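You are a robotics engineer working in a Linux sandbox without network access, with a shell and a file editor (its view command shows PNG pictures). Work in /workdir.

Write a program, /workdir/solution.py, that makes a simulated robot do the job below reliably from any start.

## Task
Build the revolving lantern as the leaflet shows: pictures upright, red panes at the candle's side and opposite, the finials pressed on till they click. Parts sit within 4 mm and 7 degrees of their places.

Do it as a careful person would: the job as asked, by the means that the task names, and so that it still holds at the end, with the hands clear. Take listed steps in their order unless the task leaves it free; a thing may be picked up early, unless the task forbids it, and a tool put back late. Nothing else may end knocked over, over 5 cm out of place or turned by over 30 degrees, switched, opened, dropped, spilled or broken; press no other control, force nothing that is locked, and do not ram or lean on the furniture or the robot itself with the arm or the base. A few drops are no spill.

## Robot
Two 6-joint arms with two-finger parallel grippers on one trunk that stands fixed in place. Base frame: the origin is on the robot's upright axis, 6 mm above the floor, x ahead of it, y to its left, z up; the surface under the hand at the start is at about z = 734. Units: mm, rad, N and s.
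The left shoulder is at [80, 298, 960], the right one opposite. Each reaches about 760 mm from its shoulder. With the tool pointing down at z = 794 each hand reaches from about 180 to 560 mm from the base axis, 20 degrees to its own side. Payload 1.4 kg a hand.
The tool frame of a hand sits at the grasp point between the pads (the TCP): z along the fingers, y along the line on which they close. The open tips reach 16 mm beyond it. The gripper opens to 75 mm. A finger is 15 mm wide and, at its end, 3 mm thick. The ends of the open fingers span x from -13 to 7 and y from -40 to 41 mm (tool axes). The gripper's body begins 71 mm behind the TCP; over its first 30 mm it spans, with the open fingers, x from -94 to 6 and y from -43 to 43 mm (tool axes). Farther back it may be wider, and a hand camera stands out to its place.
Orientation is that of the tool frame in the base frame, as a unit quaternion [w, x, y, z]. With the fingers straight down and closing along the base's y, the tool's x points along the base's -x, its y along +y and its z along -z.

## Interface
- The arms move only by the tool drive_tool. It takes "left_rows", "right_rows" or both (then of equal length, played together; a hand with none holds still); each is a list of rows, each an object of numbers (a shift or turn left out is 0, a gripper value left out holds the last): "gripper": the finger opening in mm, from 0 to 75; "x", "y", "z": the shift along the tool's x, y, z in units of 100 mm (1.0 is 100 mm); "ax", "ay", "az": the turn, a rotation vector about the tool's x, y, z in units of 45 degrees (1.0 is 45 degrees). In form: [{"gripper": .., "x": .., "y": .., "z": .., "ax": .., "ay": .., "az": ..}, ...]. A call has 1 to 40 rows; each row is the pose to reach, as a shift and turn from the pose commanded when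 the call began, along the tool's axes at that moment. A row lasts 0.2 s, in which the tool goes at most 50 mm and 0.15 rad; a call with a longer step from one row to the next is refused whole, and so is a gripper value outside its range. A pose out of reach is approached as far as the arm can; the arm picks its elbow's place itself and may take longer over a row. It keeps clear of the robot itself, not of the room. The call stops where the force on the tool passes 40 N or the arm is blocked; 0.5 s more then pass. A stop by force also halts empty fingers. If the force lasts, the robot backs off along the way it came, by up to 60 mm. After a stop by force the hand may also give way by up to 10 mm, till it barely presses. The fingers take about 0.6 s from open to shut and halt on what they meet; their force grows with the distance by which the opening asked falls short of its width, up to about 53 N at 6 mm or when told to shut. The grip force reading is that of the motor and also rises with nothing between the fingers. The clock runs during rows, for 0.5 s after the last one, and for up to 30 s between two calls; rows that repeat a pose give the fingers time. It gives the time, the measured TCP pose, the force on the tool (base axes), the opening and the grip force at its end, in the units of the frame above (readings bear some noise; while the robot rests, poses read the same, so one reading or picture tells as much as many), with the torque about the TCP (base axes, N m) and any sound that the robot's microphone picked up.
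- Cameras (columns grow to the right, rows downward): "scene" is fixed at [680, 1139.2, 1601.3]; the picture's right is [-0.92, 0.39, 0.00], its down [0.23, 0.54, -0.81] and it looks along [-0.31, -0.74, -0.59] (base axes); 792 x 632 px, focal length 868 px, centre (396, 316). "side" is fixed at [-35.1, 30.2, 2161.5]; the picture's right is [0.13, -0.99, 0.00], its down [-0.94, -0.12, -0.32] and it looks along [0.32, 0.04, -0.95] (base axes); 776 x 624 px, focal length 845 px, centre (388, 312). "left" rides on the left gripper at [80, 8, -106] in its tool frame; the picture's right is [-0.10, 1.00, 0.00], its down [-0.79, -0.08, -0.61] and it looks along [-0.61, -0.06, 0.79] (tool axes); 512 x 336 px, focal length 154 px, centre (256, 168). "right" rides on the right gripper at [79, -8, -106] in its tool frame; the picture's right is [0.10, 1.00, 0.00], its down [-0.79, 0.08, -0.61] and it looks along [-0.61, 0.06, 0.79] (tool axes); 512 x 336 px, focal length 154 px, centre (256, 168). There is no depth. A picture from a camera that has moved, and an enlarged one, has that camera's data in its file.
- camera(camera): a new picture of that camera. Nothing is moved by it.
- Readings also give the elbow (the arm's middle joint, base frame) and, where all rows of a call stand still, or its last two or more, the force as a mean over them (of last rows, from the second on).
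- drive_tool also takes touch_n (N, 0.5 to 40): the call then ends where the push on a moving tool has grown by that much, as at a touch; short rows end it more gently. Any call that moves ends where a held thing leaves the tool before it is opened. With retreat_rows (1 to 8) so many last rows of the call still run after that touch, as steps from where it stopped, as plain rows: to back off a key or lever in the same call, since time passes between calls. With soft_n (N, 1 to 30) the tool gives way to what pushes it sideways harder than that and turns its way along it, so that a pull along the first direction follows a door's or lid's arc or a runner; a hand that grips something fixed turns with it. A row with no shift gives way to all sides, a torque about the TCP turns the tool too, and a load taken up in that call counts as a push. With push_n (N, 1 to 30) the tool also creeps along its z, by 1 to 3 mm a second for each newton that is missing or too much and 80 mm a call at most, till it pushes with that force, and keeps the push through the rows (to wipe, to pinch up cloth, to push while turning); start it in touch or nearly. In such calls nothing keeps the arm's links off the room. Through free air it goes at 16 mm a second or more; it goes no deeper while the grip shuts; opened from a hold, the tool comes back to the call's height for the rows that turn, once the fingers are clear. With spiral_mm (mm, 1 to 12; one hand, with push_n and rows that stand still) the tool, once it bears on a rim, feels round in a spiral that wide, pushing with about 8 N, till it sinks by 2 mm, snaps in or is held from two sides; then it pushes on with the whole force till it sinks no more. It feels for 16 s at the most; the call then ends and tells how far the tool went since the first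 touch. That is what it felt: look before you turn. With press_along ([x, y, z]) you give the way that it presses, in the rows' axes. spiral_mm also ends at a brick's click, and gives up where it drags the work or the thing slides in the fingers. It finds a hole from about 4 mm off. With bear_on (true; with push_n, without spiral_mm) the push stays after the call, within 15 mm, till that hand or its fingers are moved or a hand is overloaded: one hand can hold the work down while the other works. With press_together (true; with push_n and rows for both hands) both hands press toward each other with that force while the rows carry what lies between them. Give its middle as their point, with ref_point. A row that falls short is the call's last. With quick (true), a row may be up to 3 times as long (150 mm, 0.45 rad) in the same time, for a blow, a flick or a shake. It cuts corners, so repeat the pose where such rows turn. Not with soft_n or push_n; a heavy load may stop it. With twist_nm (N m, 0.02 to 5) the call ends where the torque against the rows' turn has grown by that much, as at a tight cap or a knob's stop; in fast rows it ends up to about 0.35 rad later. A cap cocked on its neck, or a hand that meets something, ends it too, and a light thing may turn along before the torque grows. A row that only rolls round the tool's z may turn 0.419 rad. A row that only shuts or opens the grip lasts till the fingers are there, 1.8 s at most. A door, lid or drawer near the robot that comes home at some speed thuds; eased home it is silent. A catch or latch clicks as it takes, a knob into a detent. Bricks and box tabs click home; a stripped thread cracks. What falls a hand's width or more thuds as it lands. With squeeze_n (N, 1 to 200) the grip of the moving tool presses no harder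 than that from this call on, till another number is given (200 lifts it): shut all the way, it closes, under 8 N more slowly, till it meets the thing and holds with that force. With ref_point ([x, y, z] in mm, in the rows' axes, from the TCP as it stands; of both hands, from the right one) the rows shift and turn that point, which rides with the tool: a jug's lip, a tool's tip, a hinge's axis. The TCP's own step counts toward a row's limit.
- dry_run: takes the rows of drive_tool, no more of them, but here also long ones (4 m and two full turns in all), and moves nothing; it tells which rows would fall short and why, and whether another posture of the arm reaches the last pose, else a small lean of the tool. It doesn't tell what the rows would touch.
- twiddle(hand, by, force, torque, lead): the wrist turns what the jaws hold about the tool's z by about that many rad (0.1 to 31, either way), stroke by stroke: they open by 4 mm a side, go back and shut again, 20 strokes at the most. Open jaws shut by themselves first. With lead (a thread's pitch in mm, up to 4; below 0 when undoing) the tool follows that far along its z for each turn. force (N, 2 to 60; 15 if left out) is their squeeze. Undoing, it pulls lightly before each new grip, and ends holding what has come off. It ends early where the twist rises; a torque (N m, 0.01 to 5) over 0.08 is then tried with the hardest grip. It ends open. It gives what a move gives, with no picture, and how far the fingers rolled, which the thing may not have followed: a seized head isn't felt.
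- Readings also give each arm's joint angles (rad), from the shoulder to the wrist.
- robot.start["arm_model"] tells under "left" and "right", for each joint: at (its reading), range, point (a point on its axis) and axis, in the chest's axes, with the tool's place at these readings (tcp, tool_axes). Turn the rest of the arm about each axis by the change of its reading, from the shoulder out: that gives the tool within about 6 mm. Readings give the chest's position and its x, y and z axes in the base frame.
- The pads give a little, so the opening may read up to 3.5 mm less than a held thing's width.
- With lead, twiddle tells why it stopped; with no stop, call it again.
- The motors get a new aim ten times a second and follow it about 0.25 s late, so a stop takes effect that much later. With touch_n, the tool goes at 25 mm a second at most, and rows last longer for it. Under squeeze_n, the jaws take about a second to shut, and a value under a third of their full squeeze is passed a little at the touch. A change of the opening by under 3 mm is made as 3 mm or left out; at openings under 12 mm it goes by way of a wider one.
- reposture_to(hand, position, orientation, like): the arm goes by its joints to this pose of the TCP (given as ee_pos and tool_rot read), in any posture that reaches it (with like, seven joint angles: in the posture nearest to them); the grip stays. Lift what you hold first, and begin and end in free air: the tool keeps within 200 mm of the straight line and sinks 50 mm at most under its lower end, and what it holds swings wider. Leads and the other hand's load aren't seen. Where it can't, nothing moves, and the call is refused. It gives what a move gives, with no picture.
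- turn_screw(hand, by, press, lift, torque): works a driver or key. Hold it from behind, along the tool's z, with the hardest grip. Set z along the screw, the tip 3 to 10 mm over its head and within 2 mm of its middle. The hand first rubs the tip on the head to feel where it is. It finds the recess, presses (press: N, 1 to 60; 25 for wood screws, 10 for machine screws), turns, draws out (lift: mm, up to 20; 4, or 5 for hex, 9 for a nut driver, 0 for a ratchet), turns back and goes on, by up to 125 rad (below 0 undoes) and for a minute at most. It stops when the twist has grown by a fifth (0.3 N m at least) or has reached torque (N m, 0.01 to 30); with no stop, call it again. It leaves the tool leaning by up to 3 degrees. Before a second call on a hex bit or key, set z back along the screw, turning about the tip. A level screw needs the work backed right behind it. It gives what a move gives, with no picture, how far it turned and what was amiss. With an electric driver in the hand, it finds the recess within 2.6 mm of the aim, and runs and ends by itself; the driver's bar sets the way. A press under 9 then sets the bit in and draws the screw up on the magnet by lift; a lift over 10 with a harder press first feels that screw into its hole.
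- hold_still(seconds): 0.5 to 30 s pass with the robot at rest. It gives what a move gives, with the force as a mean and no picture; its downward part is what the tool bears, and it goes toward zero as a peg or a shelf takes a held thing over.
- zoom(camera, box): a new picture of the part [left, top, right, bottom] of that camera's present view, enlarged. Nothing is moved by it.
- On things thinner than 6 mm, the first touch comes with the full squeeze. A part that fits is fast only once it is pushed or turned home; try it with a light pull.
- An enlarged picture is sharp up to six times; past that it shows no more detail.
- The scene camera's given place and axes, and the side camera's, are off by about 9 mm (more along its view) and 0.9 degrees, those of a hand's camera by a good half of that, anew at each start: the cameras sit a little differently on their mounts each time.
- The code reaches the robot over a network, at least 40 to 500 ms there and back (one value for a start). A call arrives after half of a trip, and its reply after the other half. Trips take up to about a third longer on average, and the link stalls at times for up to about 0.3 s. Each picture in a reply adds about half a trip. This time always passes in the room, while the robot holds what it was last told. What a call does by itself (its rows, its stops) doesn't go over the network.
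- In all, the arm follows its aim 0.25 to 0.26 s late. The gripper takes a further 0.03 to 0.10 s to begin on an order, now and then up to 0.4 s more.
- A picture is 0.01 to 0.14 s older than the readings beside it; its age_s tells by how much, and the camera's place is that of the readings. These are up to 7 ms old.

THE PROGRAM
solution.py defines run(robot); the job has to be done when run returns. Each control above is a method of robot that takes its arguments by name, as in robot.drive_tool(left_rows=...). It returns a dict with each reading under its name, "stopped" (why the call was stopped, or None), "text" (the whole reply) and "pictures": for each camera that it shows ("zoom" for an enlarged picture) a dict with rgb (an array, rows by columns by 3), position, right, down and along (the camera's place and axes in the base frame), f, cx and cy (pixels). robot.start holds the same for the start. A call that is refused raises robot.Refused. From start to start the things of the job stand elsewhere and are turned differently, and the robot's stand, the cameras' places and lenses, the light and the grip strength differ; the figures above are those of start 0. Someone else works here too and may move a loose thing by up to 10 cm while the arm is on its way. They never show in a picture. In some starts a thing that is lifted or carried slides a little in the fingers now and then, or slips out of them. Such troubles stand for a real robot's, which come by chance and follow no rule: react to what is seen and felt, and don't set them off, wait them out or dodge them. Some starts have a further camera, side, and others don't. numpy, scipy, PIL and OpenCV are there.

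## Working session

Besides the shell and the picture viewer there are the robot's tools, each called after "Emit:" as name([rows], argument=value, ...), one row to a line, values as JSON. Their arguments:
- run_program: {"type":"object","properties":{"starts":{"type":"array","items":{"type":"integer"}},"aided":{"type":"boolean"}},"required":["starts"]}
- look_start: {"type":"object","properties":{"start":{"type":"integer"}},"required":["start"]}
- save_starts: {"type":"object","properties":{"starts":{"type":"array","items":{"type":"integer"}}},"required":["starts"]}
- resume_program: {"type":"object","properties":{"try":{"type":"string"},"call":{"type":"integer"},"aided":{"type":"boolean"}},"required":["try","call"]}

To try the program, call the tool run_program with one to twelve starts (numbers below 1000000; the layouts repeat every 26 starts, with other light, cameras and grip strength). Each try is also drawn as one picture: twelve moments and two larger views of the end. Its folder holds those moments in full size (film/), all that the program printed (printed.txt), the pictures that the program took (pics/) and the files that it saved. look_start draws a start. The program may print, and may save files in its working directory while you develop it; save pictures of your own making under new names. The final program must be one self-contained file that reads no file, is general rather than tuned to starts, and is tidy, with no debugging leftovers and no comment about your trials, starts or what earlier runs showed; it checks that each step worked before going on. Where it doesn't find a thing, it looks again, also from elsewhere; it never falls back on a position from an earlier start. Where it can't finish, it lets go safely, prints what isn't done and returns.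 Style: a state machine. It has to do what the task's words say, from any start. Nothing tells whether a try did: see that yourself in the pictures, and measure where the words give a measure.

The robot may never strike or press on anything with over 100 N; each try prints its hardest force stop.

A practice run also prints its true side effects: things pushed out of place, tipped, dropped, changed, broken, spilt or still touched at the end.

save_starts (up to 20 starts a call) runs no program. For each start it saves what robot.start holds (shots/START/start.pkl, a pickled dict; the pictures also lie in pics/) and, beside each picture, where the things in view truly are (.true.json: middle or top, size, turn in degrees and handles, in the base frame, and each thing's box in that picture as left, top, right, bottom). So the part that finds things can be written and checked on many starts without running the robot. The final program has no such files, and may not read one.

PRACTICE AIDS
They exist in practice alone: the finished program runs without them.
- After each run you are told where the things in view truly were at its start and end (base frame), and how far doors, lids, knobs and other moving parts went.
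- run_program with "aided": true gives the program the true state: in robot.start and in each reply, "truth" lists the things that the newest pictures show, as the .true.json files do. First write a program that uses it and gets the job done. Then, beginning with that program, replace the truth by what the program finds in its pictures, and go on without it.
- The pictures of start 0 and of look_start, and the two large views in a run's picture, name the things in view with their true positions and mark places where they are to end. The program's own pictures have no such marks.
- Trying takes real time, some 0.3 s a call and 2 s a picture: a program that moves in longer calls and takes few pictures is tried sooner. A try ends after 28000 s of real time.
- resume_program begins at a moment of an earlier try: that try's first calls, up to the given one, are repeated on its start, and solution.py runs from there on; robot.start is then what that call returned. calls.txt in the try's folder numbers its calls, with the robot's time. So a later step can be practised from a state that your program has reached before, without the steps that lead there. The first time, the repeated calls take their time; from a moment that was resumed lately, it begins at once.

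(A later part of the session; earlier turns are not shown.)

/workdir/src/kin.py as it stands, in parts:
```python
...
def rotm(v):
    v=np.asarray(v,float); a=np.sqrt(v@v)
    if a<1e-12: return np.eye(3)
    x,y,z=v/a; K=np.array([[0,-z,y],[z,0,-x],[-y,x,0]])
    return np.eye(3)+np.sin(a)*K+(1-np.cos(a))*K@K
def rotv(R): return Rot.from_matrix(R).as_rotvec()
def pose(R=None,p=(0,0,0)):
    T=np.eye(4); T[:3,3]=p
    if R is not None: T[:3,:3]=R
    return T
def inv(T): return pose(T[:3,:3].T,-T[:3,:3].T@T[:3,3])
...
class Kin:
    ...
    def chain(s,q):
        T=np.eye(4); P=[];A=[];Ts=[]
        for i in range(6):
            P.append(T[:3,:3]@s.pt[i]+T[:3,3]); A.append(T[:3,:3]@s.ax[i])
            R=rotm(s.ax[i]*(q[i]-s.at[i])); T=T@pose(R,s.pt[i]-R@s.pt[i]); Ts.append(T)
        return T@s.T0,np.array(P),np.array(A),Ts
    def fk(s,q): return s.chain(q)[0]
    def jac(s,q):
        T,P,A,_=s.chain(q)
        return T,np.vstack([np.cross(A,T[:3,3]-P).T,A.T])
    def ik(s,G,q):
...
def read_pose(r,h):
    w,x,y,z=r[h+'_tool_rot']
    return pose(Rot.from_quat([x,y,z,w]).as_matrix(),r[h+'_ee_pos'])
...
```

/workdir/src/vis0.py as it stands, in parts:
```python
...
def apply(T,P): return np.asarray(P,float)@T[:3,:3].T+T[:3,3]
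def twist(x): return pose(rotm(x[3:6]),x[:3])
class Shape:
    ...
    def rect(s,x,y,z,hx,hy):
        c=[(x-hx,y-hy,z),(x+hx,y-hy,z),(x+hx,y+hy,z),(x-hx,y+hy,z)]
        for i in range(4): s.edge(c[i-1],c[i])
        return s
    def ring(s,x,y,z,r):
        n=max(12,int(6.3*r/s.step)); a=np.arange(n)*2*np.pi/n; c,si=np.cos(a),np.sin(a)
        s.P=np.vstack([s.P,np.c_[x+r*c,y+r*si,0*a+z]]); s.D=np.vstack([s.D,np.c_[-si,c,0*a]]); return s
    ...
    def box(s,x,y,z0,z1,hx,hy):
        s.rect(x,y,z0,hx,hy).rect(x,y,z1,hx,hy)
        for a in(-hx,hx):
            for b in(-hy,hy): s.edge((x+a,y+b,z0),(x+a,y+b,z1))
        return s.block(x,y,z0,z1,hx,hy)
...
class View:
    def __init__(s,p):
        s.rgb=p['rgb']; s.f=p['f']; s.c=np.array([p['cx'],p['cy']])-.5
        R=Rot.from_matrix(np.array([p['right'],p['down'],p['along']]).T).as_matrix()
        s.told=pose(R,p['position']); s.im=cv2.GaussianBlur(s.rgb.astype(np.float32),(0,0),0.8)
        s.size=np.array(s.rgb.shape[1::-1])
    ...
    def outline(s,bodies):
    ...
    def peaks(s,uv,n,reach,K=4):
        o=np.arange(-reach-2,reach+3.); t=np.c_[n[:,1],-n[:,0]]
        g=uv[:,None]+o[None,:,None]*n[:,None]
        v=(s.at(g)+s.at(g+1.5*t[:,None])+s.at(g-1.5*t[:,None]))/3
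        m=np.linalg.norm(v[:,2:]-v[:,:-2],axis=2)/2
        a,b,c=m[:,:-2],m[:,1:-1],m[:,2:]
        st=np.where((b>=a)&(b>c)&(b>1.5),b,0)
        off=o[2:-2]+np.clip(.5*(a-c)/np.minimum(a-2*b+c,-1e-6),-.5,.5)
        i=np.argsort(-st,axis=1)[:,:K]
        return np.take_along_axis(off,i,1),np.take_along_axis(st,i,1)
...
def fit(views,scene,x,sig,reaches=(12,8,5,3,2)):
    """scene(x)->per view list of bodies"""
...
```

View /workdir/tmp/a.png

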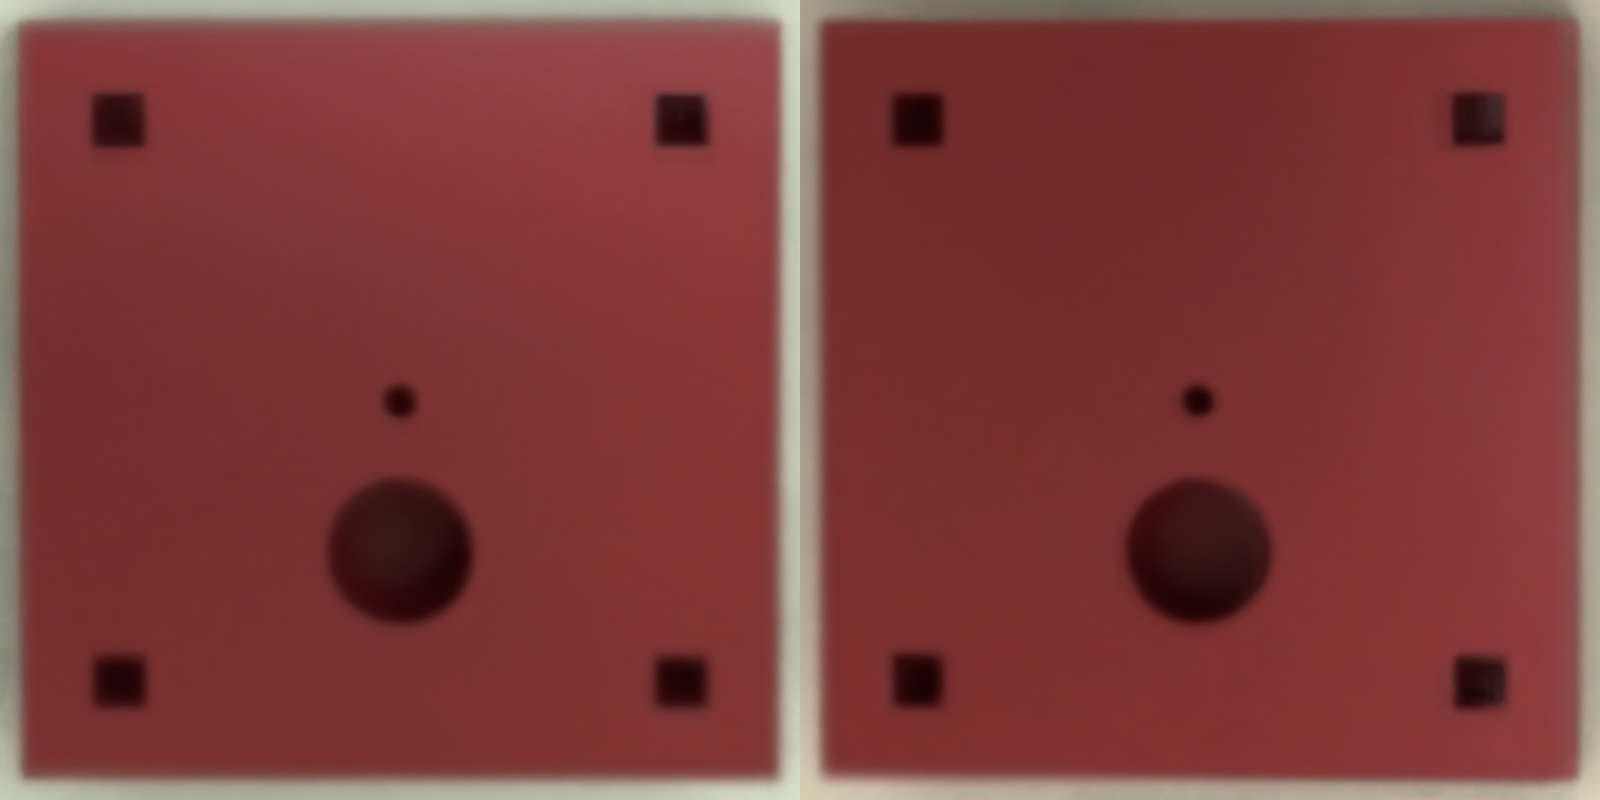

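```bash
cd /workdir && cat > tmp/c2.py <<'E'
import pickle,sys,cv2,numpy as np,time
sys.path+=['tmp','src']
from vis0 import *
from scipy.optimize import least_squares
np.set_printoptions(linewidth=200,suppress=True,precision=2)
BASE=Shape(3).box(0,0,-20,0,76,76); BASE.step=1.5
BASE.ring(0,0,0,3.3).ring(0,-30,0,14.5)
for a in(-56,56):
    for b in(-56,56): BASE.rect(a,b,0,5.3,5.3)
res=pickle.load(open('tmp/cal.pkl','rb'))
for s,(st,B,out) in res.items():
    _,log=pickle.load(open(f'runs/005_start{s}/log.pkl','rb')); log=[l for l in log if 'g' not in l]
    for h in('left','right'):
        K=Kin(st,h); O=[(o,l) for o,l in zip(out,log) if o['h']==h]
        Xs=[inv(read_pose(o['r'],h))@o['told'] for o,l in O]
        X=pose(Rot.from_matrix([x[:3,:3] for x in Xs]).mean().as_matrix(),np.mean([x[:3,3] for x in Xs],0))
        print(s,h,'X',X[:3,3],np.array2string(rotv(X[:3,:3]),precision=4),'sd',np.std([x[:3,3] for x in Xs],0),np.std([rotv(x[:3,:3]@X[:3,:3].T) for x in Xs],0)*1000)
        for o,l in O: o['q']=K.ik(o['told']@inv(X),np.array(o['r'][h+'_joint angles'])[J])[0]; o['X']=X
        print(' q-joints',np.mean([o['q']-np.array(o['r'][h+'_joint angles'])[J] for o,l in O],0)*1000,np.std([o['q']-np.array(o['r'][h+'_joint angles'])[J] for o,l in O],0)*1000)
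        pred=lambda x,o: inv(K.fk(o['q']+x[:6])@X@twist(x[6:12]))@B@twist(x[12:18])
        sig=np.r_[[.04]*6,[4]*3,[.01]*3,[.5]*3,.0001,.0001,.005]
        def err(x):
            D=[inv(o['T'])@pred(x,o) for o,l in O]
            return np.array([np.r_[d[:3,3],rotv(d[:3,:3])*100] for d in D])
        for it in range(2):
            x=least_squares(lambda x:np.r_[err(x).ravel(),x/sig],np.zeros(18),loss='soft_l1',x_scale=sig).x
            for o,l in O:
                v=View(l['z']['pictures']['zoom']); T=pred(x,o)
                y,o['fr'],o['rms'],o['H']=fit([v],lambda y:[[(BASE,T@twist(y))]],np.zeros(6),[3]*3+[.01]*3,(8,5,3,2,2,2))
                o['T']=T@twist(y)
        x=least_squares(lambda x:np.r_[err(x).ravel(),x/sig],x,x_scale=sig).x
        print(' off deg',np.degrees(x[:6]),'mount',x[6:9],np.degrees(x[9:12]),'res',err(x).std(0),'fr',np.percentile([o['fr'] for o,l in O],[0,50]),'rms',np.percentile([o['rms'] for o,l in O],[50,100]))
        E=np.array([K.ik(B@twist(x[12:18])@inv(o['T'])@inv(X@twist(x[6:12])),o['q'])[0]-o['q']-x[:6] for o,l in O])
        print(' joint res mrad',E.std(0)*1000)
pickle.dump(res,open('tmp/cal2.pkl','wb'))
E
time python3 tmp/c2.py
```

```text
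20 left X [  79.33    8.14 -105.57] [-0.4945 -0.5485  1.6027] sd [0.26 0.3  0.2 ] [1.3  1.4  2.04]
 q-joints [-0.73  0.19  0.08  0.21 -0.83 -0.32] [1.03 0.9  1.14 1.12 1.5  1.89]
 off deg [-1.18  1.76 -1.44  2.77 -0.37  0.66] mount [  0.79   1.94 -11.7 ] [ 0.05  0.13 -0.01] res [1.28 0.78 1.05 0.2  0.3  0.27] fr [0.8  0.96] rms [0.26 0.34]
 joint res mrad [4.59 3.69 9.04 6.2  3.58 3.53]
20 right X [  79.27   -7.92 -105.41] [-0.5321 -0.4835  1.4174] sd [0.35 0.35 0.38] [2.25 1.69 1.  ]
 q-joints [-0.04  2.61 -4.29  2.89 -0.54 -0.47] [0.81 2.3  4.5  2.86 1.16 0.83]
 off deg [-0.21  0.55  0.09  0.91  1.51 -0.69] mount [3.05 7.33 7.24] [0.25 0.4  0.07] res [1.1  1.13 0.82 0.32 0.32 0.25] fr [0.87 0.96] rms [0.21 0.28]
 joint res mrad [ 3.57  9.19 18.17 11.45  2.97  2.08]
5 left X [  79.4     8.22 -105.54] [-0.4976 -0.5477  1.6021] sd [0.35 0.27 0.22] [1.62 1.35 1.66]
 q-joints [ 0.06 -0.62  1.05 -1.08  0.68  0.09] [0.89 0.9  1.72 1.08 1.24 1.18]
 off deg [ 0.54  0.28  0.14 -0.17  1.23 -1.88] mount [ -2.57   1.94 -10.22] [-0.05 -0.2   0.13] res [0.38 1.01 0.4  0.21 0.24 0.24] fr [0.87 0.99] rms [0.2  0.36]
 joint res mrad [2.95 4.35 6.91 5.25 2.21 2.24]
5 right X [  79.29   -8.05 -105.41] [-0.534  -0.4851  1.4145] sd [0.27 0.28 0.51] [1.12 1.17 1.27]
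 q-joints [ 0.14  0.1  -0.43 -0.16  0.43  0.42] [0.85 1.12 3.09 2.52 1.11 0.99]
 off deg [ 0.77  0.21  0.44 -0.73  2.23  2.38] mount [ 3.03  3.79 -2.73] [ 0.3  -0.28 -0.2 ] res [1.16 0.52 0.38 0.26 0.28 0.29] fr [0.86 0.97] rms [0.25 0.36]
 joint res mrad [2.99 4.87 9.53 7.   3.06 2.79]
14 left X [  79.47    8.12 -105.48] [-0.4973 -0.548   1.5998] sd [0.29 0.33 0.2 ] [1.36 1.2  1.41]
 q-joints [ 0.03 -0.92  1.54 -1.42 -0.23  0.14] [0.99 1.03 1.85 1.4  1.   1.13]
 off deg [ 1.07 -1.08  1.35 -2.3   1.53 -0.73] mount [-2.33 -0.44 -6.44] [-0.   -0.08  0.12] res [1.01 0.48 1.11 0.22 0.28 0.25] fr [0.89 0.99] rms [0.23 0.3 ]
 joint res mrad [3.47 4.24 8.63 6.26 3.29 2.65]
14 right X [  79.34   -7.98 -105.41] [-0.5334 -0.4839  1.4137] sd [0.29 0.25 0.27] [1.12 1.89 1.  ]
 q-joints [ 0.63  1.04 -1.73  1.15  0.86  0.16] [0.66 1.72 3.25 1.83 0.92 0.87]
 off deg [-1.36  2.32 -3.57  5.35 -0.05  1.61] mount [-1.78  5.48  3.58] [ 0.14 -0.23  0.03] res [1.03 1.41 1.07 0.18 0.27 0.31] fr [0.86 0.96] rms [0.26 0.34]
 joint res mrad [ 3.35 18.36 35.75 18.2   2.64  3.67]
real	0m26.798s
user	0m25.882s
sys	0m0.218s
```

```bash
cd /workdir && cat > tmp/c3.py <<'E'
import pickle,sys,cv2,numpy as np,time
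sys.path+=['tmp','src']
from vis0 import *
from scipy.optimize import least_squares
np.set_printoptions(linewidth=200,suppress=True,precision=2)
BASE=Shape(3).box(0,0,-20,0,76,76); BASE.step=1.5
BASE.ring(0,0,0,3.3).ring(0,-30,0,14.5)
for a in(-56,56):
    for b in(-56,56): BASE.rect(a,b,0,5.3,5.3)
res=pickle.load(open('tmp/cal2.pkl','rb'))
for s,(st,B,out) in res.items():
    _,log=pickle.load(open(f'runs/005_start{s}/log.pkl','rb')); log=[l for l in log if 'g' not in l]
    for h in('left','right'):
        K=Kin(st,h); O=[(o,l) for o,l in zip(out,log) if o['h']==h]
        # intrinsics + dims with free poses: f,k1,cx,cy, half, depth, pitch, sock, edge bias
        HH=0;gg=0;rr=[]
        for o,l in O:
            v=View(l['z']['pictures']['zoom']); T=o['T']
            (P,uv,n),=v.outline([(BASE,T)]); off,stn=v.peaks(uv,n,2); y=off[:,0]; w=(stn[:,0]>3)*np.exp(-y*y/2/.5**2)
            outer=np.abs(P[:,:2]).max(1)>70; sock=(~outer)&(np.abs(P[:,0])>40)
            def f(x):
                Q=P.copy(); Q[outer,:2]*=1+x[10]/76; Q[:,2]*=1+x[11]/20
                c=np.sign(P[sock,:2])*56; Q[sock,:2]=c*(1+0*x[12]/56)+(P[sock,:2]-c)*(1+x[12]/5.3)
                C=apply(T@twist(x[:6]),Q); u=C[:,:2]/C[:,2:]
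                u=u*(1+x[6]/100+x[7]/100*(u*u).sum(1)[:,None])+x[8:10]/154
                return ((u*v.f+v.c-uv)*n).sum(1)
            Jm=np.array([f(np.eye(13)[i]*1e-5)/1e-5 for i in range(13)]).T
            H=Jm.T@(Jm*w[:,None]); g=Jm.T@(w*y); M=H[6:,:6]@np.linalg.inv(H[:6,:6])
            HH=HH+H[6:,6:]-M@H[:6,6:]; gg=gg+g[6:]-M@g[:6]
        print(s,h,'f%,k1%,cx,cy,half,depth,sock',np.linalg.solve(HH,gg),'+-',np.sqrt(np.diag(np.linalg.inv(HH)))*.5)
E
time python3 tmp/c3.py
```

```text
20 left f%,k1%,cx,cy,half,depth,sock [-1.21 -0.42  0.08 -0.26 -0.24 -0.82 -0.15] +- [0.14 0.08 0.06 0.21 0.01 0.08 0.01]
20 right f%,k1%,cx,cy,half,depth,sock [-0.27 -0.22  0.2   0.01 -0.12 -0.32  0.01] +- [0.09 0.06 0.05 0.13 0.01 0.07 0.01]
5 left f%,k1%,cx,cy,half,depth,sock [-0.53 -0.29  0.05 -0.   -0.17 -0.71  0.02] +- [0.12 0.08 0.05 0.19 0.01 0.08 0.01]
5 right f%,k1%,cx,cy,half,depth,sock [-1.03 -0.34  0.31 -0.77 -0.16 -0.14 -0.04] +- [0.11 0.08 0.05 0.16 0.01 0.07 0.01]
14 left f%,k1%,cx,cy,half,depth,sock [-0.74 -0.46  0.12 -0.09 -0.16 -0.69  0.02] +- [0.1  0.06 0.05 0.16 0.01 0.06 0.01]
14 right f%,k1%,cx,cy,half,depth,sock [-0.83 -0.37  0.15 -0.54 -0.2  -0.43 -0.09] +- [0.11 0.05 0.05 0.18 0.01 0.07 0.01]
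real	0m1.709s
user	0m1.290s
sys	0m0.143s
```

```bash
cd /workdir && python3 - <<'E'
import re
s=open('src/vis0.py').read()
s=s.replace("s.im=cv2.GaussianBlur(s.rgb.astype(np.float32),(0,0),0.8)","s.im=cv2.GaussianBlur((s.rgb.astype(np.float32)/255)**2.2,(0,0),0.7)")
s=s.replace("""        st=np.where((b>=a)&(b>c)&(b>1.5),b,0)
""","""        g=v**(1/2.2)*255; g=np.linalg.norm(g[:,3:-1]-g[:,1:-3],axis=2)/2
        st=np.where((b>=a)&(b>c)&(g>1.5),g,0)
""")
open('src/vis0.py','w').write(s)
E
python3 tmp/c2.py | grep off; python3 tmp/c3.py
```

```text
 off deg [-1.16  1.86 -1.41  2.67 -0.35  0.65] mount [  0.74   2.13 -11.32] [ 0.07  0.13 -0.  ] res [1.34 0.8  1.02 0.19 0.27 0.26] fr [0.82 0.96] rms [0.2  0.31]
 off deg [-0.26  0.58  0.09  0.9   1.45 -0.7 ] mount [3.07 7.18 7.18] [0.2  0.4  0.06] res [1.11 1.15 0.79 0.29 0.33 0.23] fr [0.86 0.96] rms [0.21 0.3 ]
 off deg [ 0.54  0.35  0.11 -0.17  1.21 -1.88] mount [ -2.6    2.1  -10.19] [-0.03 -0.19  0.14] res [0.37 1.02 0.37 0.21 0.21 0.24] fr [0.86 0.99] rms [0.22 0.34]
 off deg [ 0.72  0.18  0.49 -0.77  2.15  2.34] mount [ 2.99  3.59 -2.43] [ 0.29 -0.28 -0.2 ] res [1.16 0.49 0.36 0.28 0.26 0.29] fr [0.86 0.97] rms [0.24 0.39]
 off deg [ 1.08 -1.03  1.34 -2.31  1.55 -0.75] mount [-2.28 -0.44 -6.34] [-0.   -0.09  0.11] res [1.03 0.5  1.09 0.22 0.29 0.25] fr [0.9  0.99] rms [0.25 0.31]
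 off deg [-1.42  2.38 -3.54  5.27 -0.13  1.62] mount [-1.69  5.53  3.73] [ 0.12 -0.24  0.03] res [1.07 1.42 1.08 0.18 0.3  0.29] fr [0.87 0.96] rms [0.27 0.32]
20 left f%,k1%,cx,cy,half,depth,sock [-0.66 -0.4   0.15 -0.28 -0.09 -0.61  0.1 ] +- [0.14 0.08 0.06 0.2  0.01 0.07 0.01]
20 right f%,k1%,cx,cy,half,depth,sock [ 0.19 -0.12  0.25  0.08 -0.12 -0.1   0.14] +- [0.09 0.06 0.05 0.13 0.01 0.07 0.01]
5 left f%,k1%,cx,cy,half,depth,sock [-0.46 -0.38 -0.02  0.03 -0.12 -0.8   0.13] +- [0.12 0.08 0.05 0.19 0.01 0.08 0.01]
5 right f%,k1%,cx,cy,half,depth,sock [-0.49 -0.26  0.16 -0.55 -0.14 -0.12  0.13] +- [0.11 0.07 0.05 0.16 0.01 0.07 0.01]
14 left f%,k1%,cx,cy,half,depth,sock [-0.54 -0.44  0.13 -0.12 -0.11 -0.62  0.16] +- [0.1  0.06 0.05 0.16 0.01 0.06 0.01]
14 right f%,k1%,cx,cy,half,depth,sock [-0.62 -0.33  0.03 -0.83 -0.12 -0.08  0.16] +- [0.11 0.05 0.05 0.18 0.01 0.07 0.01]
```

```bash
cd /workdir && cat > tmp/c4.py <<'E'
import pickle,sys,cv2,numpy as np,time
sys.path+=['tmp','src']
from vis0 import *
from scipy.optimize import least_squares,minimize
from scipy.linalg import block_diag
np.set_printoptions(linewidth=220,suppress=True,precision=2)
res=pickle.load(open('tmp/cal2.pkl','rb'))
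G=dict(off=(6,.03),mp=(3,5),mr=(3,.006),bp=(3,1),br=(3,.003),sp=(3,3),l1=(3,1),l2=(3,1),l3=(3,1),sag=(6,.01),bl=(6,.002),fr=(6,.1),gain=(6,.005),tw=(9,.003),gs=(6,.002))
ix={};n=0
for k,(m,_) in G.items(): ix[k]=slice(n,n+m); n+=m
sig0=np.concatenate([[s]*m for m,s in G.values()])
D=[]
for s,(st,B,out) in res.items():
    for h in('left','right'):
        K=Kin(st,h); O=[o for o in out if o['h']==h]; X=O[0]['X']
        prev=K.at
        for o in O:
            o['qj']=np.array(o['r'][h+'_joint angles'])[J]
            T,P,A,_=K.chain(o['q'])
            com=[(P[1]+P[2])/2,(P[2]+P[3])/2,P[4],(P[5]*2+T[:3,3])/3]; ms=[1.2,1.0,.5,.9]; first=[1,2,3,5]
            o['tau']=np.array([sum(np.cross(c-P[j],[0,0,-9.81*m])@A[j] for c,m,f in zip(com,ms,first) if f>=j) for j in range(6)])/1000/np.array([1,10,7,2,1,1])
            o['dir']=np.tanh((o['qj']-prev)/.005); prev=o['qj']
        print(s,h,'fk-read',np.mean([K.fk(o['qj'])[:3,3]-o['r'][h+'_ee_pos'] for o in O],0),np.std([K.fk(o['qj'])[:3,3]-o['r'][h+'_ee_pos'] for o in O],0))
        def pred(x,o):
            g=lambda k:x[ix[k]]
            q=o['q']+g('off')+g('sag')*o['tau']+g('bl')*o['dir']+g('fr')*(o['qc']-o['qj'])+g('gain')*(o['q']-K.at)+g('gs')*np.tanh(o['tau']*20)
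            T,P,A,Ts=K.chain(q)
            T=T.copy(); T[:3,3]+=g('sp')+Ts[1][:3,:3]@g('l1')+Ts[2][:3,:3]@g('l2')+Ts[3][:3,:3]@g('l3')
            for i,j in enumerate((3,2,1)):
                R=rotm(Ts[j][:3,:3]@g('tw')[3*i:3*i+3]); T=pose(R,P[j]-R@P[j])@T
            return inv(T@X@twist(np.r_[g('mp'),g('mr')]))@B@twist(np.r_[g('bp'),g('br')])
        def err(x):
            return np.array([np.r_[d[:3,3],rotv(d[:3,:3])] for d in [inv(o['T'])@pred(x,o) for o in O]]).ravel()
        x=np.zeros(n); W=np.tile([2,2,2,400,400,400],len(O))
        for it in range(3):
            e=err(x); Jm=np.array([(err(x+np.eye(n)[i]*1e-5)-e)/1e-5 for i in range(n)]).T
            y=Jm@x-e; A=Jm*W[:,None]; x=np.linalg.solve(A.T@A+np.diag(sig0**-2),A.T@(y*W))
        D.append((s,h,Jm,y,[np.linalg.inv(o['H']) for o in O]))
pickle.dump((G,ix,D),open('tmp/lin.pkl','wb'))
E
cat > tmp/c5.py <<'E'
import pickle,numpy as np
from scipy.optimize import minimize
from scipy.linalg import block_diag,cho_factor,cho_solve
np.set_printoptions(linewidth=220,suppress=True,precision=2)
G,ix,D=pickle.load(open('tmp/lin.pkl','rb'))
def cov(p,d):
    s,h,Jm,y,Cs=d; sig=np.concatenate([[np.exp(a)*sg]*m for a,(m,sg) in zip(p,G.values())])
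    N=block_diag(*[C*np.exp(2*p[-3])+np.exp(2*p[-2])*1e-6*Jm[6*i:6*i+6,:6]@Jm[6*i:6*i+6,:6].T+np.exp(2*p[-1])*np.diag([.01]*3+[1e-7]*3) for i,C in enumerate(Cs)])
    return sig,N,(Jm*sig**2)@Jm.T+N
def nll(p):
    t=0
    for d in D:
        sig,N,S=cov(p,d); c=cho_factor(S); t+=.5*d[3]@cho_solve(c,d[3])+np.log(np.diag(c[0])).sum()
    return t+.02*p@p
r=minimize(nll,np.zeros(len(G)+3),method='L-BFGS-B',options=dict(maxiter=40))
print({k:float('%.2g'%(np.exp(a)*G[k][1])) for k,a in zip(G,r.x)},np.exp(r.x[-3:]))
for d in D:
    sig,N,S=cov(r.x,d); x=sig**2*(d[2].T@np.linalg.solve(S,d[3])); e=(d[3]-d[2]@x).reshape(-1,6)
    print(d[:2],'res',e.std(0)*[1,1,1,1e3,1e3,1e3])
    for k in('off','sag','bl','gs','gain'): print('   ',k,x[ix[k]]*1000,end='')
    print('\n   ',[(k,x[ix[k]]) for k in('mp','sp','fr')])
E
export OMP_NUM_THREADS=1; time python3 tmp/c4.py; time python3 tmp/c5.py
```

```text
20 left fk-read [-0.13 -0.2   0.09] [0.26 0.22 0.32]
20 right fk-read [-0.19 -0.24  0.11] [0.28 0.18 0.34]
5 left fk-read [ 0.06 -0.12  0.05] [0.22 0.23 0.26]
5 right fk-read [-0.04 -0.06 -0.08] [0.27 0.21 0.28]
14 left fk-read [ 0.08 -0.01  0.  ] [0.24 0.22 0.28]
14 right fk-read [ 0.19 -0.15  0.06] [0.28 0.24 0.36]
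{'off': 0.029, 'mp': 5.2, 'mr': 0.0031, 'bp': 1.1, 'br': 0.0069, 'sp': 5.8, 'l1': 1.6, 'l2': 0.11, 'l3': 2.2, 'sag': 0.0082, 'bl': 0.0011, 'fr': 0.071, 'gain': 9e-05, 'tw': 0.0021, 'gs': 0.00031} [0.35 0.35 3.22]
(20, 'left') res [0.31 0.31 0.21 1.48 1.46 0.69]
    off [-16.25   1.77  -1.17  50.56 -12.5   12.4 ]    sag [ 0.    9.19  4.85  6.64  5.25 -0.21]    bl [-2.17 -0.54  0.34  0.3  -0.58 -0.45]    gs [ 0.    0.   -0.    0.12  0.14  0.01]    gain [-0.  0.  0. -0. -0. -0.]
    [('mp', array([  0.64,   1.14, -11.92])), ('sp', array([12.62, -0.36, -1.66])), ('fr', array([-0.13, -0.01, -0.02, -0.02, -0.02,  0.02]))]
(20, 'right') res [0.47 0.41 0.38 1.53 1.01 1.15]
    off [  7.57   3.73   2.06  18.67  17.64 -11.12]    sag [ 0.   10.88 -4.02 15.71  1.86  1.02]    bl [-1.99  0.38 -0.06  0.   -0.58 -0.37]    gs [0.   0.   0.   0.02 0.17 0.05]    gain [-0.    0.01 -0.   -0.   -0.   -0.03]
    [('mp', array([4.53, 5.6 , 7.45])), ('sp', array([ 9.58, -0.75,  1.22])), ('fr', array([-0.09, -0.1 , -0.03,  0.02, -0.06, -0.05]))]
(5, 'left') res [0.14 0.4  0.16 1.92 1.43 0.96]
    off [  3.14  -3.02  17.78  -9.25  10.4  -39.94]    sag [ 0.    9.51 -1.15  6.89  6.43 -1.58]    bl [-1.98 -0.45 -0.19 -0.01 -0.16 -0.24]    gs [ 0.   -0.    0.    0.03  0.16 -0.04]    gain [-0.01  0.   -0.    0.   -0.    0.01]
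    [('mp', array([ -3.05,   1.44, -10.25])), ('sp', array([ 4.58, -1.48,  3.63])), ('fr', array([-0.06, -0.01, -0.  , -0.03, -0.09, -0.03]))]
(5, 'right') res [0.31 0.19 0.24 2.3  2.1  0.87]
    off [  7.33   3.08   4.35 -10.54  32.03  39.37]    sag [0.   6.69 0.38 9.31 4.7  1.08]    bl [-2.61 -0.39  0.16  0.03 -0.95 -0.79]    gs [0.   0.   0.   0.08 0.11 0.02]    gain [-0.    0.   -0.   -0.   -0.   -0.02]
    [('mp', array([ 3.22,  4.03, -2.75])), ('sp', array([-0.55,  1.66,  3.46])), ('fr', array([ 0.01, -0.  , -0.02, -0.03, -0.06, -0.02]))]
(14, 'left') res [0.33 0.28 0.23 1.19 1.66 0.8 ]
    off [  6.76  -2.76  11.17 -48.24  22.07 -19.6 ]    sag [ 0.    7.18 -0.03 -0.28  5.43 -1.43]    bl [-2.24 -0.43 -0.38  0.18 -0.82 -0.47]    gs [ 0.   -0.    0.    0.04  0.22 -0.02]    gain [ 0.    0.   -0.   -0.   -0.    0.01]
    [('mp', array([-1.91,  0.45, -6.05])), ('sp', array([-7.57, -0.98,  3.4 ])), ('fr', array([-0.04, -0.02, -0.01, -0.04, -0.03, -0.02]))]
(14, 'right') res [0.51 0.64 0.32 1.46 1.59 2.08]
    off [ -6.24  49.19 -61.61  92.9   -5.78  41.71]    sag [ 0.   -4.67 -0.53  9.95  4.2  -2.77]    bl [-1.95 -0.11  0.48  0.09 -0.47 -1.6 ]    gs [ 0.    0.01 -0.01  0.01  0.08 -0.06]    gain [-0.   -0.    0.   -0.   -0.   -0.01]
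    [('mp', array([-1.84,  5.65,  1.62])), ('sp', array([11.15,  1.26, -1.56])), ('fr', array([-0.09, -0.07, -0.  ,  0.13, -0.03,  0.08]))]
real	0m11.630s
user	0m11.229s
sys	0m0.049s

real	0m4.806s
user	0m4.400s
sys	0m0.282s
```

```bash
cd /workdir && python3 - <<'E'
s=open('tmp/c4.py').read()
s=s.replace("""            T,P,A,_=K.chain(o['q'])
            com""","""            T,Jq=K.jac(o['qj']); Jq=Jq[:3]
            o['q']=o['qj']+np.linalg.solve(Jq.T@Jq/.15**2+np.eye(6)/.0005**2,Jq.T@(o['r'][h+'_ee_pos']-T[:3,3])/.15**2)
            T,P,A,_=K.chain(o['q'])
            com""")
s=s.replace("off=(6,.03),","off=(3,.01),ow=(3,.03),").replace("+g('off')+","+np.r_[g('off'),g('ow')]+").replace("sp=(3,3)","sp=(3,3),ll=(2,.005),sr=(3,.003)")
s=s.replace("g('sp')+","g('sp')+g('ll')[0]*(P[2]-P[1])+g('ll')[1]*(P[3]-P[2])+")
s=s.replace("            return inv(T@X","            R=rotm(g('sr')); T=pose(R,P[0]-R@P[0])@T\n            return inv(T@X")
s=s.replace("np.r_[g('bp'),g('br')]","np.r_[g('bp'),g('br')*[0,0,1]]")
open('tmp/c4.py','w').write(s)
s=open('tmp/c5.py').read().replace("('off','sag','bl','gs','gain')","('off','ow','sag','bl','gs','sr')").replace("('mp','sp','fr')","('mp','sp','fr','l1','l3')")
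open('tmp/c5.py','w').write(s)
E
export OMP_NUM_THREADS=1; python3 tmp/c4.py >/dev/null; python3 tmp/c5.py
```

```text
{'off': 0.0036, 'ow': 0.034, 'mp': 5.1, 'mr': 0.0034, 'bp': 1.2, 'br': 0.0031, 'sp': 5.8, 'll': 0.00078, 'sr': 0.0065, 'l1': 3.5, 'l2': 0.24, 'l3': 1.8, 'sag': 0.008, 'bl': 0.0012, 'fr': 0.053, 'gain': 0.00016, 'tw': 0.0015, 'gs': 0.00049} [0.39 0.83 3.06]
(20, 'left') res [0.42 0.41 0.28 1.73 1.48 2.09]
    off [-1.91  0.95  0.87]    ow [ 51.54 -12.28  14.84]    sag [0.   6.01 4.06 5.2  2.88 2.35]    bl [-2.58 -0.58  0.31  0.06 -0.69 -0.53]    gs [0.   0.02 0.02 0.14 0.01 0.18]    sr [ 3.4  -4.26  6.29]
    [('mp', array([  0.64,   0.84, -11.62])), ('sp', array([11.6 , -0.3 , -2.96])), ('fr', array([-0.04, -0.01, -0.01, -0.01,  0.01,  0.03])), ('l1', array([ 0.51, -0.21,  0.67])), ('l3', array([ 0.33, -0.1 , -0.33]))]
(20, 'right') res [0.83 0.59 0.7  2.13 1.74 1.66]
    off [ 2.04  0.13 -0.01]    ow [ 19.49  17.04 -12.41]    sag [ 0.   10.68  0.45 13.95  2.41  1.47]    bl [-2.13  0.02  0.95  0.78 -0.96 -0.56]    gs [ 0.    0.   -0.    0.02  0.43  0.11]    sr [-3.81 -3.72  6.69]
    [('mp', array([4.37, 5.78, 7.5 ])), ('sp', array([ 9.7 , -1.82,  0.51])), ('fr', array([-0.01, -0.03,  0.  ,  0.06, -0.02, -0.01])), ('l1', array([ 0.39,  0.  , -1.76])), ('l3', array([-0.9 ,  0.57,  2.5 ]))]
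(5, 'left') res [0.4  0.6  0.38 1.89 1.67 1.61]
    off [1.01 1.77 2.49]    ow [ -9.6    8.54 -39.23]    sag [0.   9.94 7.01 4.03 5.72 1.58]    bl [-1.78 -0.76  0.19 -0.2  -0.65  0.09]    gs [0.   0.03 0.05 0.06 0.46 0.08]    sr [  8.85 -12.12  -3.32]
    [('mp', array([-2.94,  0.99, -9.67])), ('sp', array([ 1.6 , -2.13,  0.59])), ('fr', array([ 0.02, -0.  , -0.01, -0.01, -0.06, -0.03])), ('l1', array([-2.11, -1.49,  0.89])), ('l3', array([0.67, 0.58, 0.11]))]
(5, 'right') res [0.51 0.36 0.5  2.54 2.27 1.59]
    off [1.   0.38 0.35]    ow [-11.78  31.42  37.94]    sag [0.   8.66 3.83 8.99 3.76 2.74]    bl [-2.38 -0.28 -0.25 -0.42 -1.31 -1.22]    gs [0.   0.01 0.01 0.09 0.1  0.15]    sr [-0.1  -8.63  3.3 ]
    [('mp', array([ 3.15,  3.45, -2.1 ])), ('sp', array([-3.12,  1.8 , -0.46])), ('fr', array([ 0.02, -0.03,  0.02,  0.04, -0.02, -0.  ])), ('l1', array([-0.07, -0.48,  0.7 ])), ('l3', array([-0.32,  0.04, -1.07]))]
(14, 'left') res [0.31 0.21 0.19 1.25 1.73 1.13]
    off [0.8  1.03 1.41]    ow [-47.8   22.51 -20.27]    sag [ 0.    6.02  3.51 -1.73  0.64 -1.09]    bl [-2.43 -0.44 -0.07  0.07 -0.87 -0.59]    gs [ 0.    0.02  0.03 -0.    0.1  -0.07]    sr [ 3.27 -6.53 -2.62]
    [('mp', array([-1.85,  0.85, -6.45])), ('sp', array([-9.43, -2.41, -0.07])), ('fr', array([ 0.  , -0.01,  0.  , -0.01, -0.  ,  0.01])), ('l1', array([-1.33,  0.29,  0.44])), ('l3', array([ 0.49, -0.19,  0.95]))]
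(14, 'right') res [0.57 0.53 0.58 1.83 1.83 2.52]
    off [-0.54 -0.15 -3.16]    ow [87.88 -5.11 43.25]    sag [ 0.   -2.04 -6.88  8.16  3.46  0.88]    bl [-1.96 -0.27  0.99  0.06 -0.58 -1.55]    gs [ 0.   -0.   -0.06  0.02  0.27  0.08]    sr [-1.2  -0.96 -1.76]
    [('mp', array([-1.82,  5.57,  1.67])), ('sp', array([13.11,  0.28,  0.55])), ('fr', array([-0.04, -0.02, -0.02,  0.13,  0.01,  0.05])), ('l1', array([ 8.05, -7.31, -6.37])), ('l3', array([-0.98, -0.1 ,  3.67]))]
```

```bash
cd /workdir && cat > tmp/c6.py <<'E'
import pickle,sys,cv2,numpy as np,time
sys.path+=['tmp','src']
from vis0 import *
np.set_printoptions(linewidth=220,suppress=True,precision=2)
res=pickle.load(open('tmp/cal2.pkl','rb'))
for s,h,mp in ((14,'right',[-1.8,5.6,2.5,.002,-.004,.0005]),(20,'left',[.65,1,-11.7,.001,.002,0])):
    st,B,out=res[s]; K=Kin(st,h); O=[o for o in out if o['h']==h]; X=O[0]['X']@twist(np.array(mp))
    print(K.at)
    for o in sorted(O,key=lambda o:o['q'][2])[::2]:
        q=np.array(o['r'][h+'_joint angles'])[J]
        T=B@inv(o['T'])@inv(X); R=K.fk(q)
        print(q,'dp',(T[:3,3]-R[:3,3]).round(1),'dq',((K.ik(T,q)[0]-q)*1000).round(0),'rot',(rotv(T[:3,:3]@R[:3,:3].T)*1000).round(0),'told-fk',(o['told'][:3,3]-(R@O[0]['X'])[:3,3]).round(1))
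E
python3 tmp/c6.py
```

```text
[-0.53  0.09  1.76  1.3   1.58 -0.54]
[0.83 1.13 0.37 1.43 1.59 0.08] dp [ -3.8 -18.2  -3.4] dq [-23.  10.  -5.  67.  -2.  31.] rot [-47.  54. -52.] told-fk [ 0.2  0.3 -0. ]
[ 0.89  0.94  0.63  1.43  1.61 -0.77] dp [  2.6 -17.6  -4.4] dq [ -31.   71. -117.  110.   -6.   16.] rot [-51.  53. -46.] told-fk [ 0.1  0.1 -0. ]
[0.78 0.98 0.69 1.32 1.66 0.55] dp [ -0.  -13.1  -2.1] dq [ -21.   92. -165.  151.    1.   20.] rot [-53.  56. -41.] told-fk [-0.6  0.4 -0.3]
[ 0.74  0.93  0.74  1.18  1.38 -0.6 ] dp [ -1.7 -14.8  -6.4] dq [ -23.   68. -110.  121.   -5.   22.] rot [-47.  70. -42.] told-fk [-0.2  0.7 -0.6]
[ 0.78  0.86  0.76  1.23  1.47 -0.35] dp [  2.  -15.5  -5.4] dq [ -29.   73. -119.  122.   -6.   15.] rot [-47.  63. -42.] told-fk [ 0.1 -0.2  0.1]
[0.83 0.93 0.79 1.15 1.71 0.88] dp [  3.2 -13.1  -5.4] dq [ -22.   76. -128.  126.    1.   16.] rot [-50.  51. -38.] told-fk [0.2 0.4 0.1]
[0.83 0.91 0.79 1.23 1.69 0.48] dp [  2.5 -13.1  -4. ] dq [ -24.   77. -128.  126.   -1.   15.] rot [-50.  53. -38.] told-fk [-0.   0.1  0.4]
[0.87 0.95 0.81 1.06 1.72 1.4 ] dp [  6.2 -15.4  -8.7] dq [ -27.   66. -108.  116.   -2.   13.] rot [-51.  52. -40.] told-fk [-0.2  0.1 -0.1]
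[0.83 0.81 0.82 1.08 1.66 1.2 ] dp [  6.4 -15.2 -10.2] dq [-30.  62. -93. 106.  -6.  14.] rot [-47.  59. -41.] told-fk [-0.1 -0.  -0.2]
[ 0.83  0.89  0.86  1.1   1.6  -0.78] dp [  1.8 -14.6  -6.1] dq [-26.  61. -98. 109.  -9.  16.] rot [-44.  58. -39.] told-fk [-0.2  0.1  0.1]
[0.83 0.78 0.94 1.12 1.9  0.85] dp [  4.9 -13.9  -5.6] dq [-28.  58. -90. 100.  -3.  14.] rot [-42.  48. -40.] told-fk [-0.1 -0.1 -0. ]
[0.81 0.86 0.95 0.99 1.66 0.69] dp [  2.7 -13.   -7.5] dq [-23.  62. -95. 109.  -2.  18.] rot [-49.  57. -39.] told-fk [-0.1  0.1  0. ]
[0.83 0.83 0.97 1.06 1.66 0.29] dp [  3.9 -14.6  -5.1] dq [-29.  58. -88. 103.  -4.  13.] rot [-48.  54. -41.] told-fk [-0.5  0.4  0.5]
[0.99 0.83 0.99 0.95 2.01 1.83] dp [  8.9 -15.9 -10.9] dq [-31.  43. -58.  82.  -7.  10.] rot [-47.  43. -37.] told-fk [0.  0.3 0.3]
[0.96 0.84 1.13 0.65 2.12 1.93] dp [  9.7 -14.2 -12.8] dq [-30.  45. -64.  85. -10.  10.] rot [-42.  46. -33.] told-fk [-0.4  0.2  0.1]
[0.23 0.33 1.49 1.31 1.56 0.23]
[ 0.64  0.56  1.14  1.43  1.58 -0.11] dp [ 2.2  5.8 -3.1] dq [-18.  56. -66.  66.  -3.   4.] rot [30. 47. 22.] told-fk [-0.1 -0.  -0.6]
[0.39 0.62 1.24 1.21 1.59 0.42] dp [ 1.3  4.1 -3.2] dq [-13.  69. -93.  87.  -5.   6.] rot [18. 60. 19.] told-fk [-0.4  0.1 -0.1]
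[ 0.54  0.65  1.27  1.19  1.57 -0.18] dp [ 2.4  6.1 -2.7] dq [-18.  63. -83.  80.  -4.   5.] rot [27. 53. 24.] told-fk [0.2 0.1 0.2]
[0.66 0.49 1.28 1.19 1.75 0.8 ] dp [ 3.7  9.1 -5.3] dq [-26.  49. -54.  62.  -6.  -0.] rot [29. 49. 25.] told-fk [0.7 0.2 0. ]
[ 0.52  0.54  1.34  1.13  1.44 -1.4 ] dp [ 0.3  8.  -6.9] dq [-21.  52. -59.  67. -11.   4.] rot [20. 59. 24.] told-fk [-0.1 -0.2 -0.6]
[0.53 0.4  1.39 1.23 1.69 0.83] dp [ 1.5  6.7 -4.3] dq [-20.  49. -51.  60.  -4.   4.] rot [25. 52. 23.] told-fk [-0.7 -0.6 -0.3]
[ 0.49  0.5   1.43  1.06  1.38 -0.87] dp [ 1.2  7.9 -4.8] dq [-23.  48. -55.  62. -11.   5.] rot [16. 55. 27.] told-fk [ 0.2  0.3 -0.1]
[ 0.51  0.45  1.5   1.03  1.56 -0.07] dp [ 1.9  7.6 -3.5] dq [-22.  50. -57.  64.  -3.   6.] rot [24. 52. 28.] told-fk [0.2 0.6 0.2]
[0.52 0.32 1.57 1.08 1.67 0.49] dp [ 1.6  6.9 -4.3] dq [-22.  48. -47.  57.  -4.   4.] rot [24. 52. 25.] told-fk [0.5 0.3 0.1]
[ 0.59  0.36  1.62  1.04  1.46 -0.79] dp [ 1.2  8.4 -4.6] dq [-26.  46. -43.  57.  -9.   0.] rot [25. 54. 25.] told-fk [-0.2  0.2 -0.4]
[ 0.46  0.2   1.7   0.75  1.45 -1.4 ] dp [  0.4   5.1 -11.1] dq [-17.  46. -38.  52. -15.   4.] rot [13. 60. 13.] told-fk [ 0.  -0.1 -0.2]
[0.58 0.32 1.73 0.94 1.72 0.79] dp [ 2.6  8.9 -4.1] dq [-26.  44. -43.  56.  -2.   2.] rot [29. 48. 28.] told-fk [ 0.2 -0.1  0. ]
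[0.52 0.29 1.75 0.84 1.6  1.07] dp [ 2.1  8.7 -6.9] dq [-24.  47. -43.  57.  -4.  -0.] rot [27. 56. 23.] told-fk [-0.4  0.4 -0.3]
[0.4  0.3  1.81 0.73 1.32 0.47] dp [ 0.7  4.  -5.1] dq [-13.  48. -48.  60.  -3.   8.] rot [20. 59. 19.] told-fk [-0.2  0.1 -0. ]
[0.52 0.23 1.9  0.71 1.73 0.46] dp [ 0.1  6.  -6.5] dq [-19.  47. -39.  51.  -7.   4.] rot [22. 54. 20.] told-fk [-0.2  0.1 -0.2]
```

```bash
cd /workdir && python3 - <<'E'
s=open('tmp/c4.py').read()
s=s.replace("g('sp')+g('ll')[0]","K.T0[:3,3]-K.fk(K.at+np.r_[0,0,0,g('ow')])[:3,3]+g('sp')+g('ll')[0]")
s=s.replace("+g('sag')*o['tau']+g('bl')*o['dir']","+(g('sag')+[0,.008,.004,.005,.004,.002])*o['tau']+(g('bl')+[-.0022,-.0003,0,0,-.0008,-.0007])*o['dir']")
open('tmp/c4.py','w').write(s)
E
export OMP_NUM_THREADS=1; python3 tmp/c4.py >/dev/null; python3 tmp/c5.py
```

```text
{'off': 0.001, 'ow': 0.031, 'mp': 5.1, 'mr': 0.0034, 'bp': 1.0, 'br': 0.0054, 'sp': 2.3, 'll': 0.00091, 'sr': 0.0066, 'l1': 2.5, 'l2': 2.1, 'l3': 1.6, 'sag': 0.0013, 'bl': 0.00017, 'fr': 0.043, 'gain': 0.00041, 'tw': 0.00072, 'gs': 0.00021} [0.38 0.85 3.13]
(20, 'left') res [0.44 0.4  0.29 1.71 1.48 2.13]
    off [-0.15  0.05  0.05]    ow [ 52.83 -13.26  14.97]    sag [ 0.   -0.02  0.11  0.28  0.03  0.07]    bl [-0.16 -0.05  0.04 -0.02  0.02  0.02]    gs [ 0.    0.    0.    0.03 -0.    0.03]    sr [ 3.64 -5.26  6.16]
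    [('mp', array([  0.63,   0.84, -11.61])), ('sp', array([ 0.45,  0.26, -0.5 ])), ('fr', array([-0.05, -0.03,  0.  , -0.02,  0.02,  0.03])), ('l1', array([ 0.05, -0.1 ,  0.74])), ('l3', array([ 0.19, -0.08, -0.23]))]
(20, 'right') res [0.87 0.62 0.72 2.24 1.86 1.66]
    off [ 0.11 -0.01 -0.06]    ow [ 22.34  17.85 -11.35]    sag [0.   0.1  0.06 0.95 0.06 0.04]    bl [-0.01 -0.02  0.05  0.09 -0.08  0.02]    gs [ 0.   -0.   -0.    0.    0.09  0.02]    sr [-3.69 -4.16  4.49]
    [('mp', array([4.39, 6.38, 6.91])), ('sp', array([ 1.81, -0.43,  0.45])), ('fr', array([ 0.  , -0.03,  0.  ,  0.05, -0.03,  0.01])), ('l1', array([ 0.84, -0.57, -1.92])), ('l3', array([-0.51,  0.25,  2.61]))]
(5, 'left') res [0.42 0.61 0.38 1.89 1.7  1.66]
    off [0.05 0.08 0.13]    ow [ -1.38   8.16 -39.1 ]    sag [ 0.    0.26  0.11 -0.02  0.42  0.04]    bl [ 0.06 -0.07  0.03 -0.05 -0.01  0.08]    gs [0.   0.   0.01 0.01 0.15 0.02]    sr [  9.57 -12.85  -2.02]
    [('mp', array([-2.92,  1.29, -9.98])), ('sp', array([0.27, 0.48, 1.02])), ('fr', array([ 0.04, -0.02,  0.01, -0.02, -0.04,  0.02])), ('l1', array([-1.02, -0.69,  0.74])), ('l3', array([ 0.41,  0.37, -0.  ]))]
(5, 'right') res [0.52 0.35 0.53 2.55 2.32 1.67]
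    off [0.09 0.07 0.07]    ow [-11.    30.92  37.61]    sag [0.   0.3  0.2  0.68 0.09 0.12]    bl [-0.07  0.01 -0.01 -0.08 -0.12 -0.1 ]    gs [0.   0.   0.   0.03 0.   0.04]    sr [-1.22 -9.12  3.88]
    [('mp', array([ 3.18,  3.78, -2.45])), ('sp', array([-2.31, -1.34, -0.44])), ('fr', array([ 0.01, -0.02,  0.02,  0.03, -0.04, -0.03])), ('l1', array([-0.04, -0.31,  0.37])), ('l3', array([-0.27,  0.02, -0.79]))]
(14, 'left') res [0.33 0.21 0.2  1.3  1.79 1.15]
    off [ 0.07 -0.07 -0.03]    ow [-45.14  22.24 -20.48]    sag [ 0.   -0.04 -0.17 -0.65  0.05 -0.05]    bl [-0.1  -0.02 -0.02  0.03 -0.02  0.01]    gs [ 0.   -0.   -0.   -0.01  0.04 -0.02]    sr [ 2.18 -9.34 -2.67]
    [('mp', array([-1.87,  0.4 , -6.01])), ('sp', array([ 1.23, -1.34,  0.02])), ('fr', array([-0.01, -0.02,  0.  , -0.01, -0.  ,  0.01])), ('l1', array([-0.81,  0.2 ,  0.01])), ('l3', array([ 0.27, -0.11,  0.23]))]
(14, 'right') res [0.6  0.59 0.61 1.88 1.88 2.71]
    off [ 0.05  0.05 -0.24]    ow [66.37 -3.32 43.61]    sag [ 0.   -0.16 -0.19  0.12  0.05  0.11]    bl [ 0.02 -0.07  0.17 -0.06 -0.01 -0.14]    gs [ 0.    0.   -0.01  0.01  0.06  0.04]    sr [-1.42 -1.3   3.03]
    [('mp', array([-1.76,  5.18,  2.12])), ('sp', array([2.07, 4.89, 2.11])), ('fr', array([-0.01, -0.04, -0.02,  0.11,  0.01, -0.  ])), ('l1', array([ 5.08, -3.72, -5.27])), ('l3', array([ 0.15, -0.37,  3.09]))]
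```

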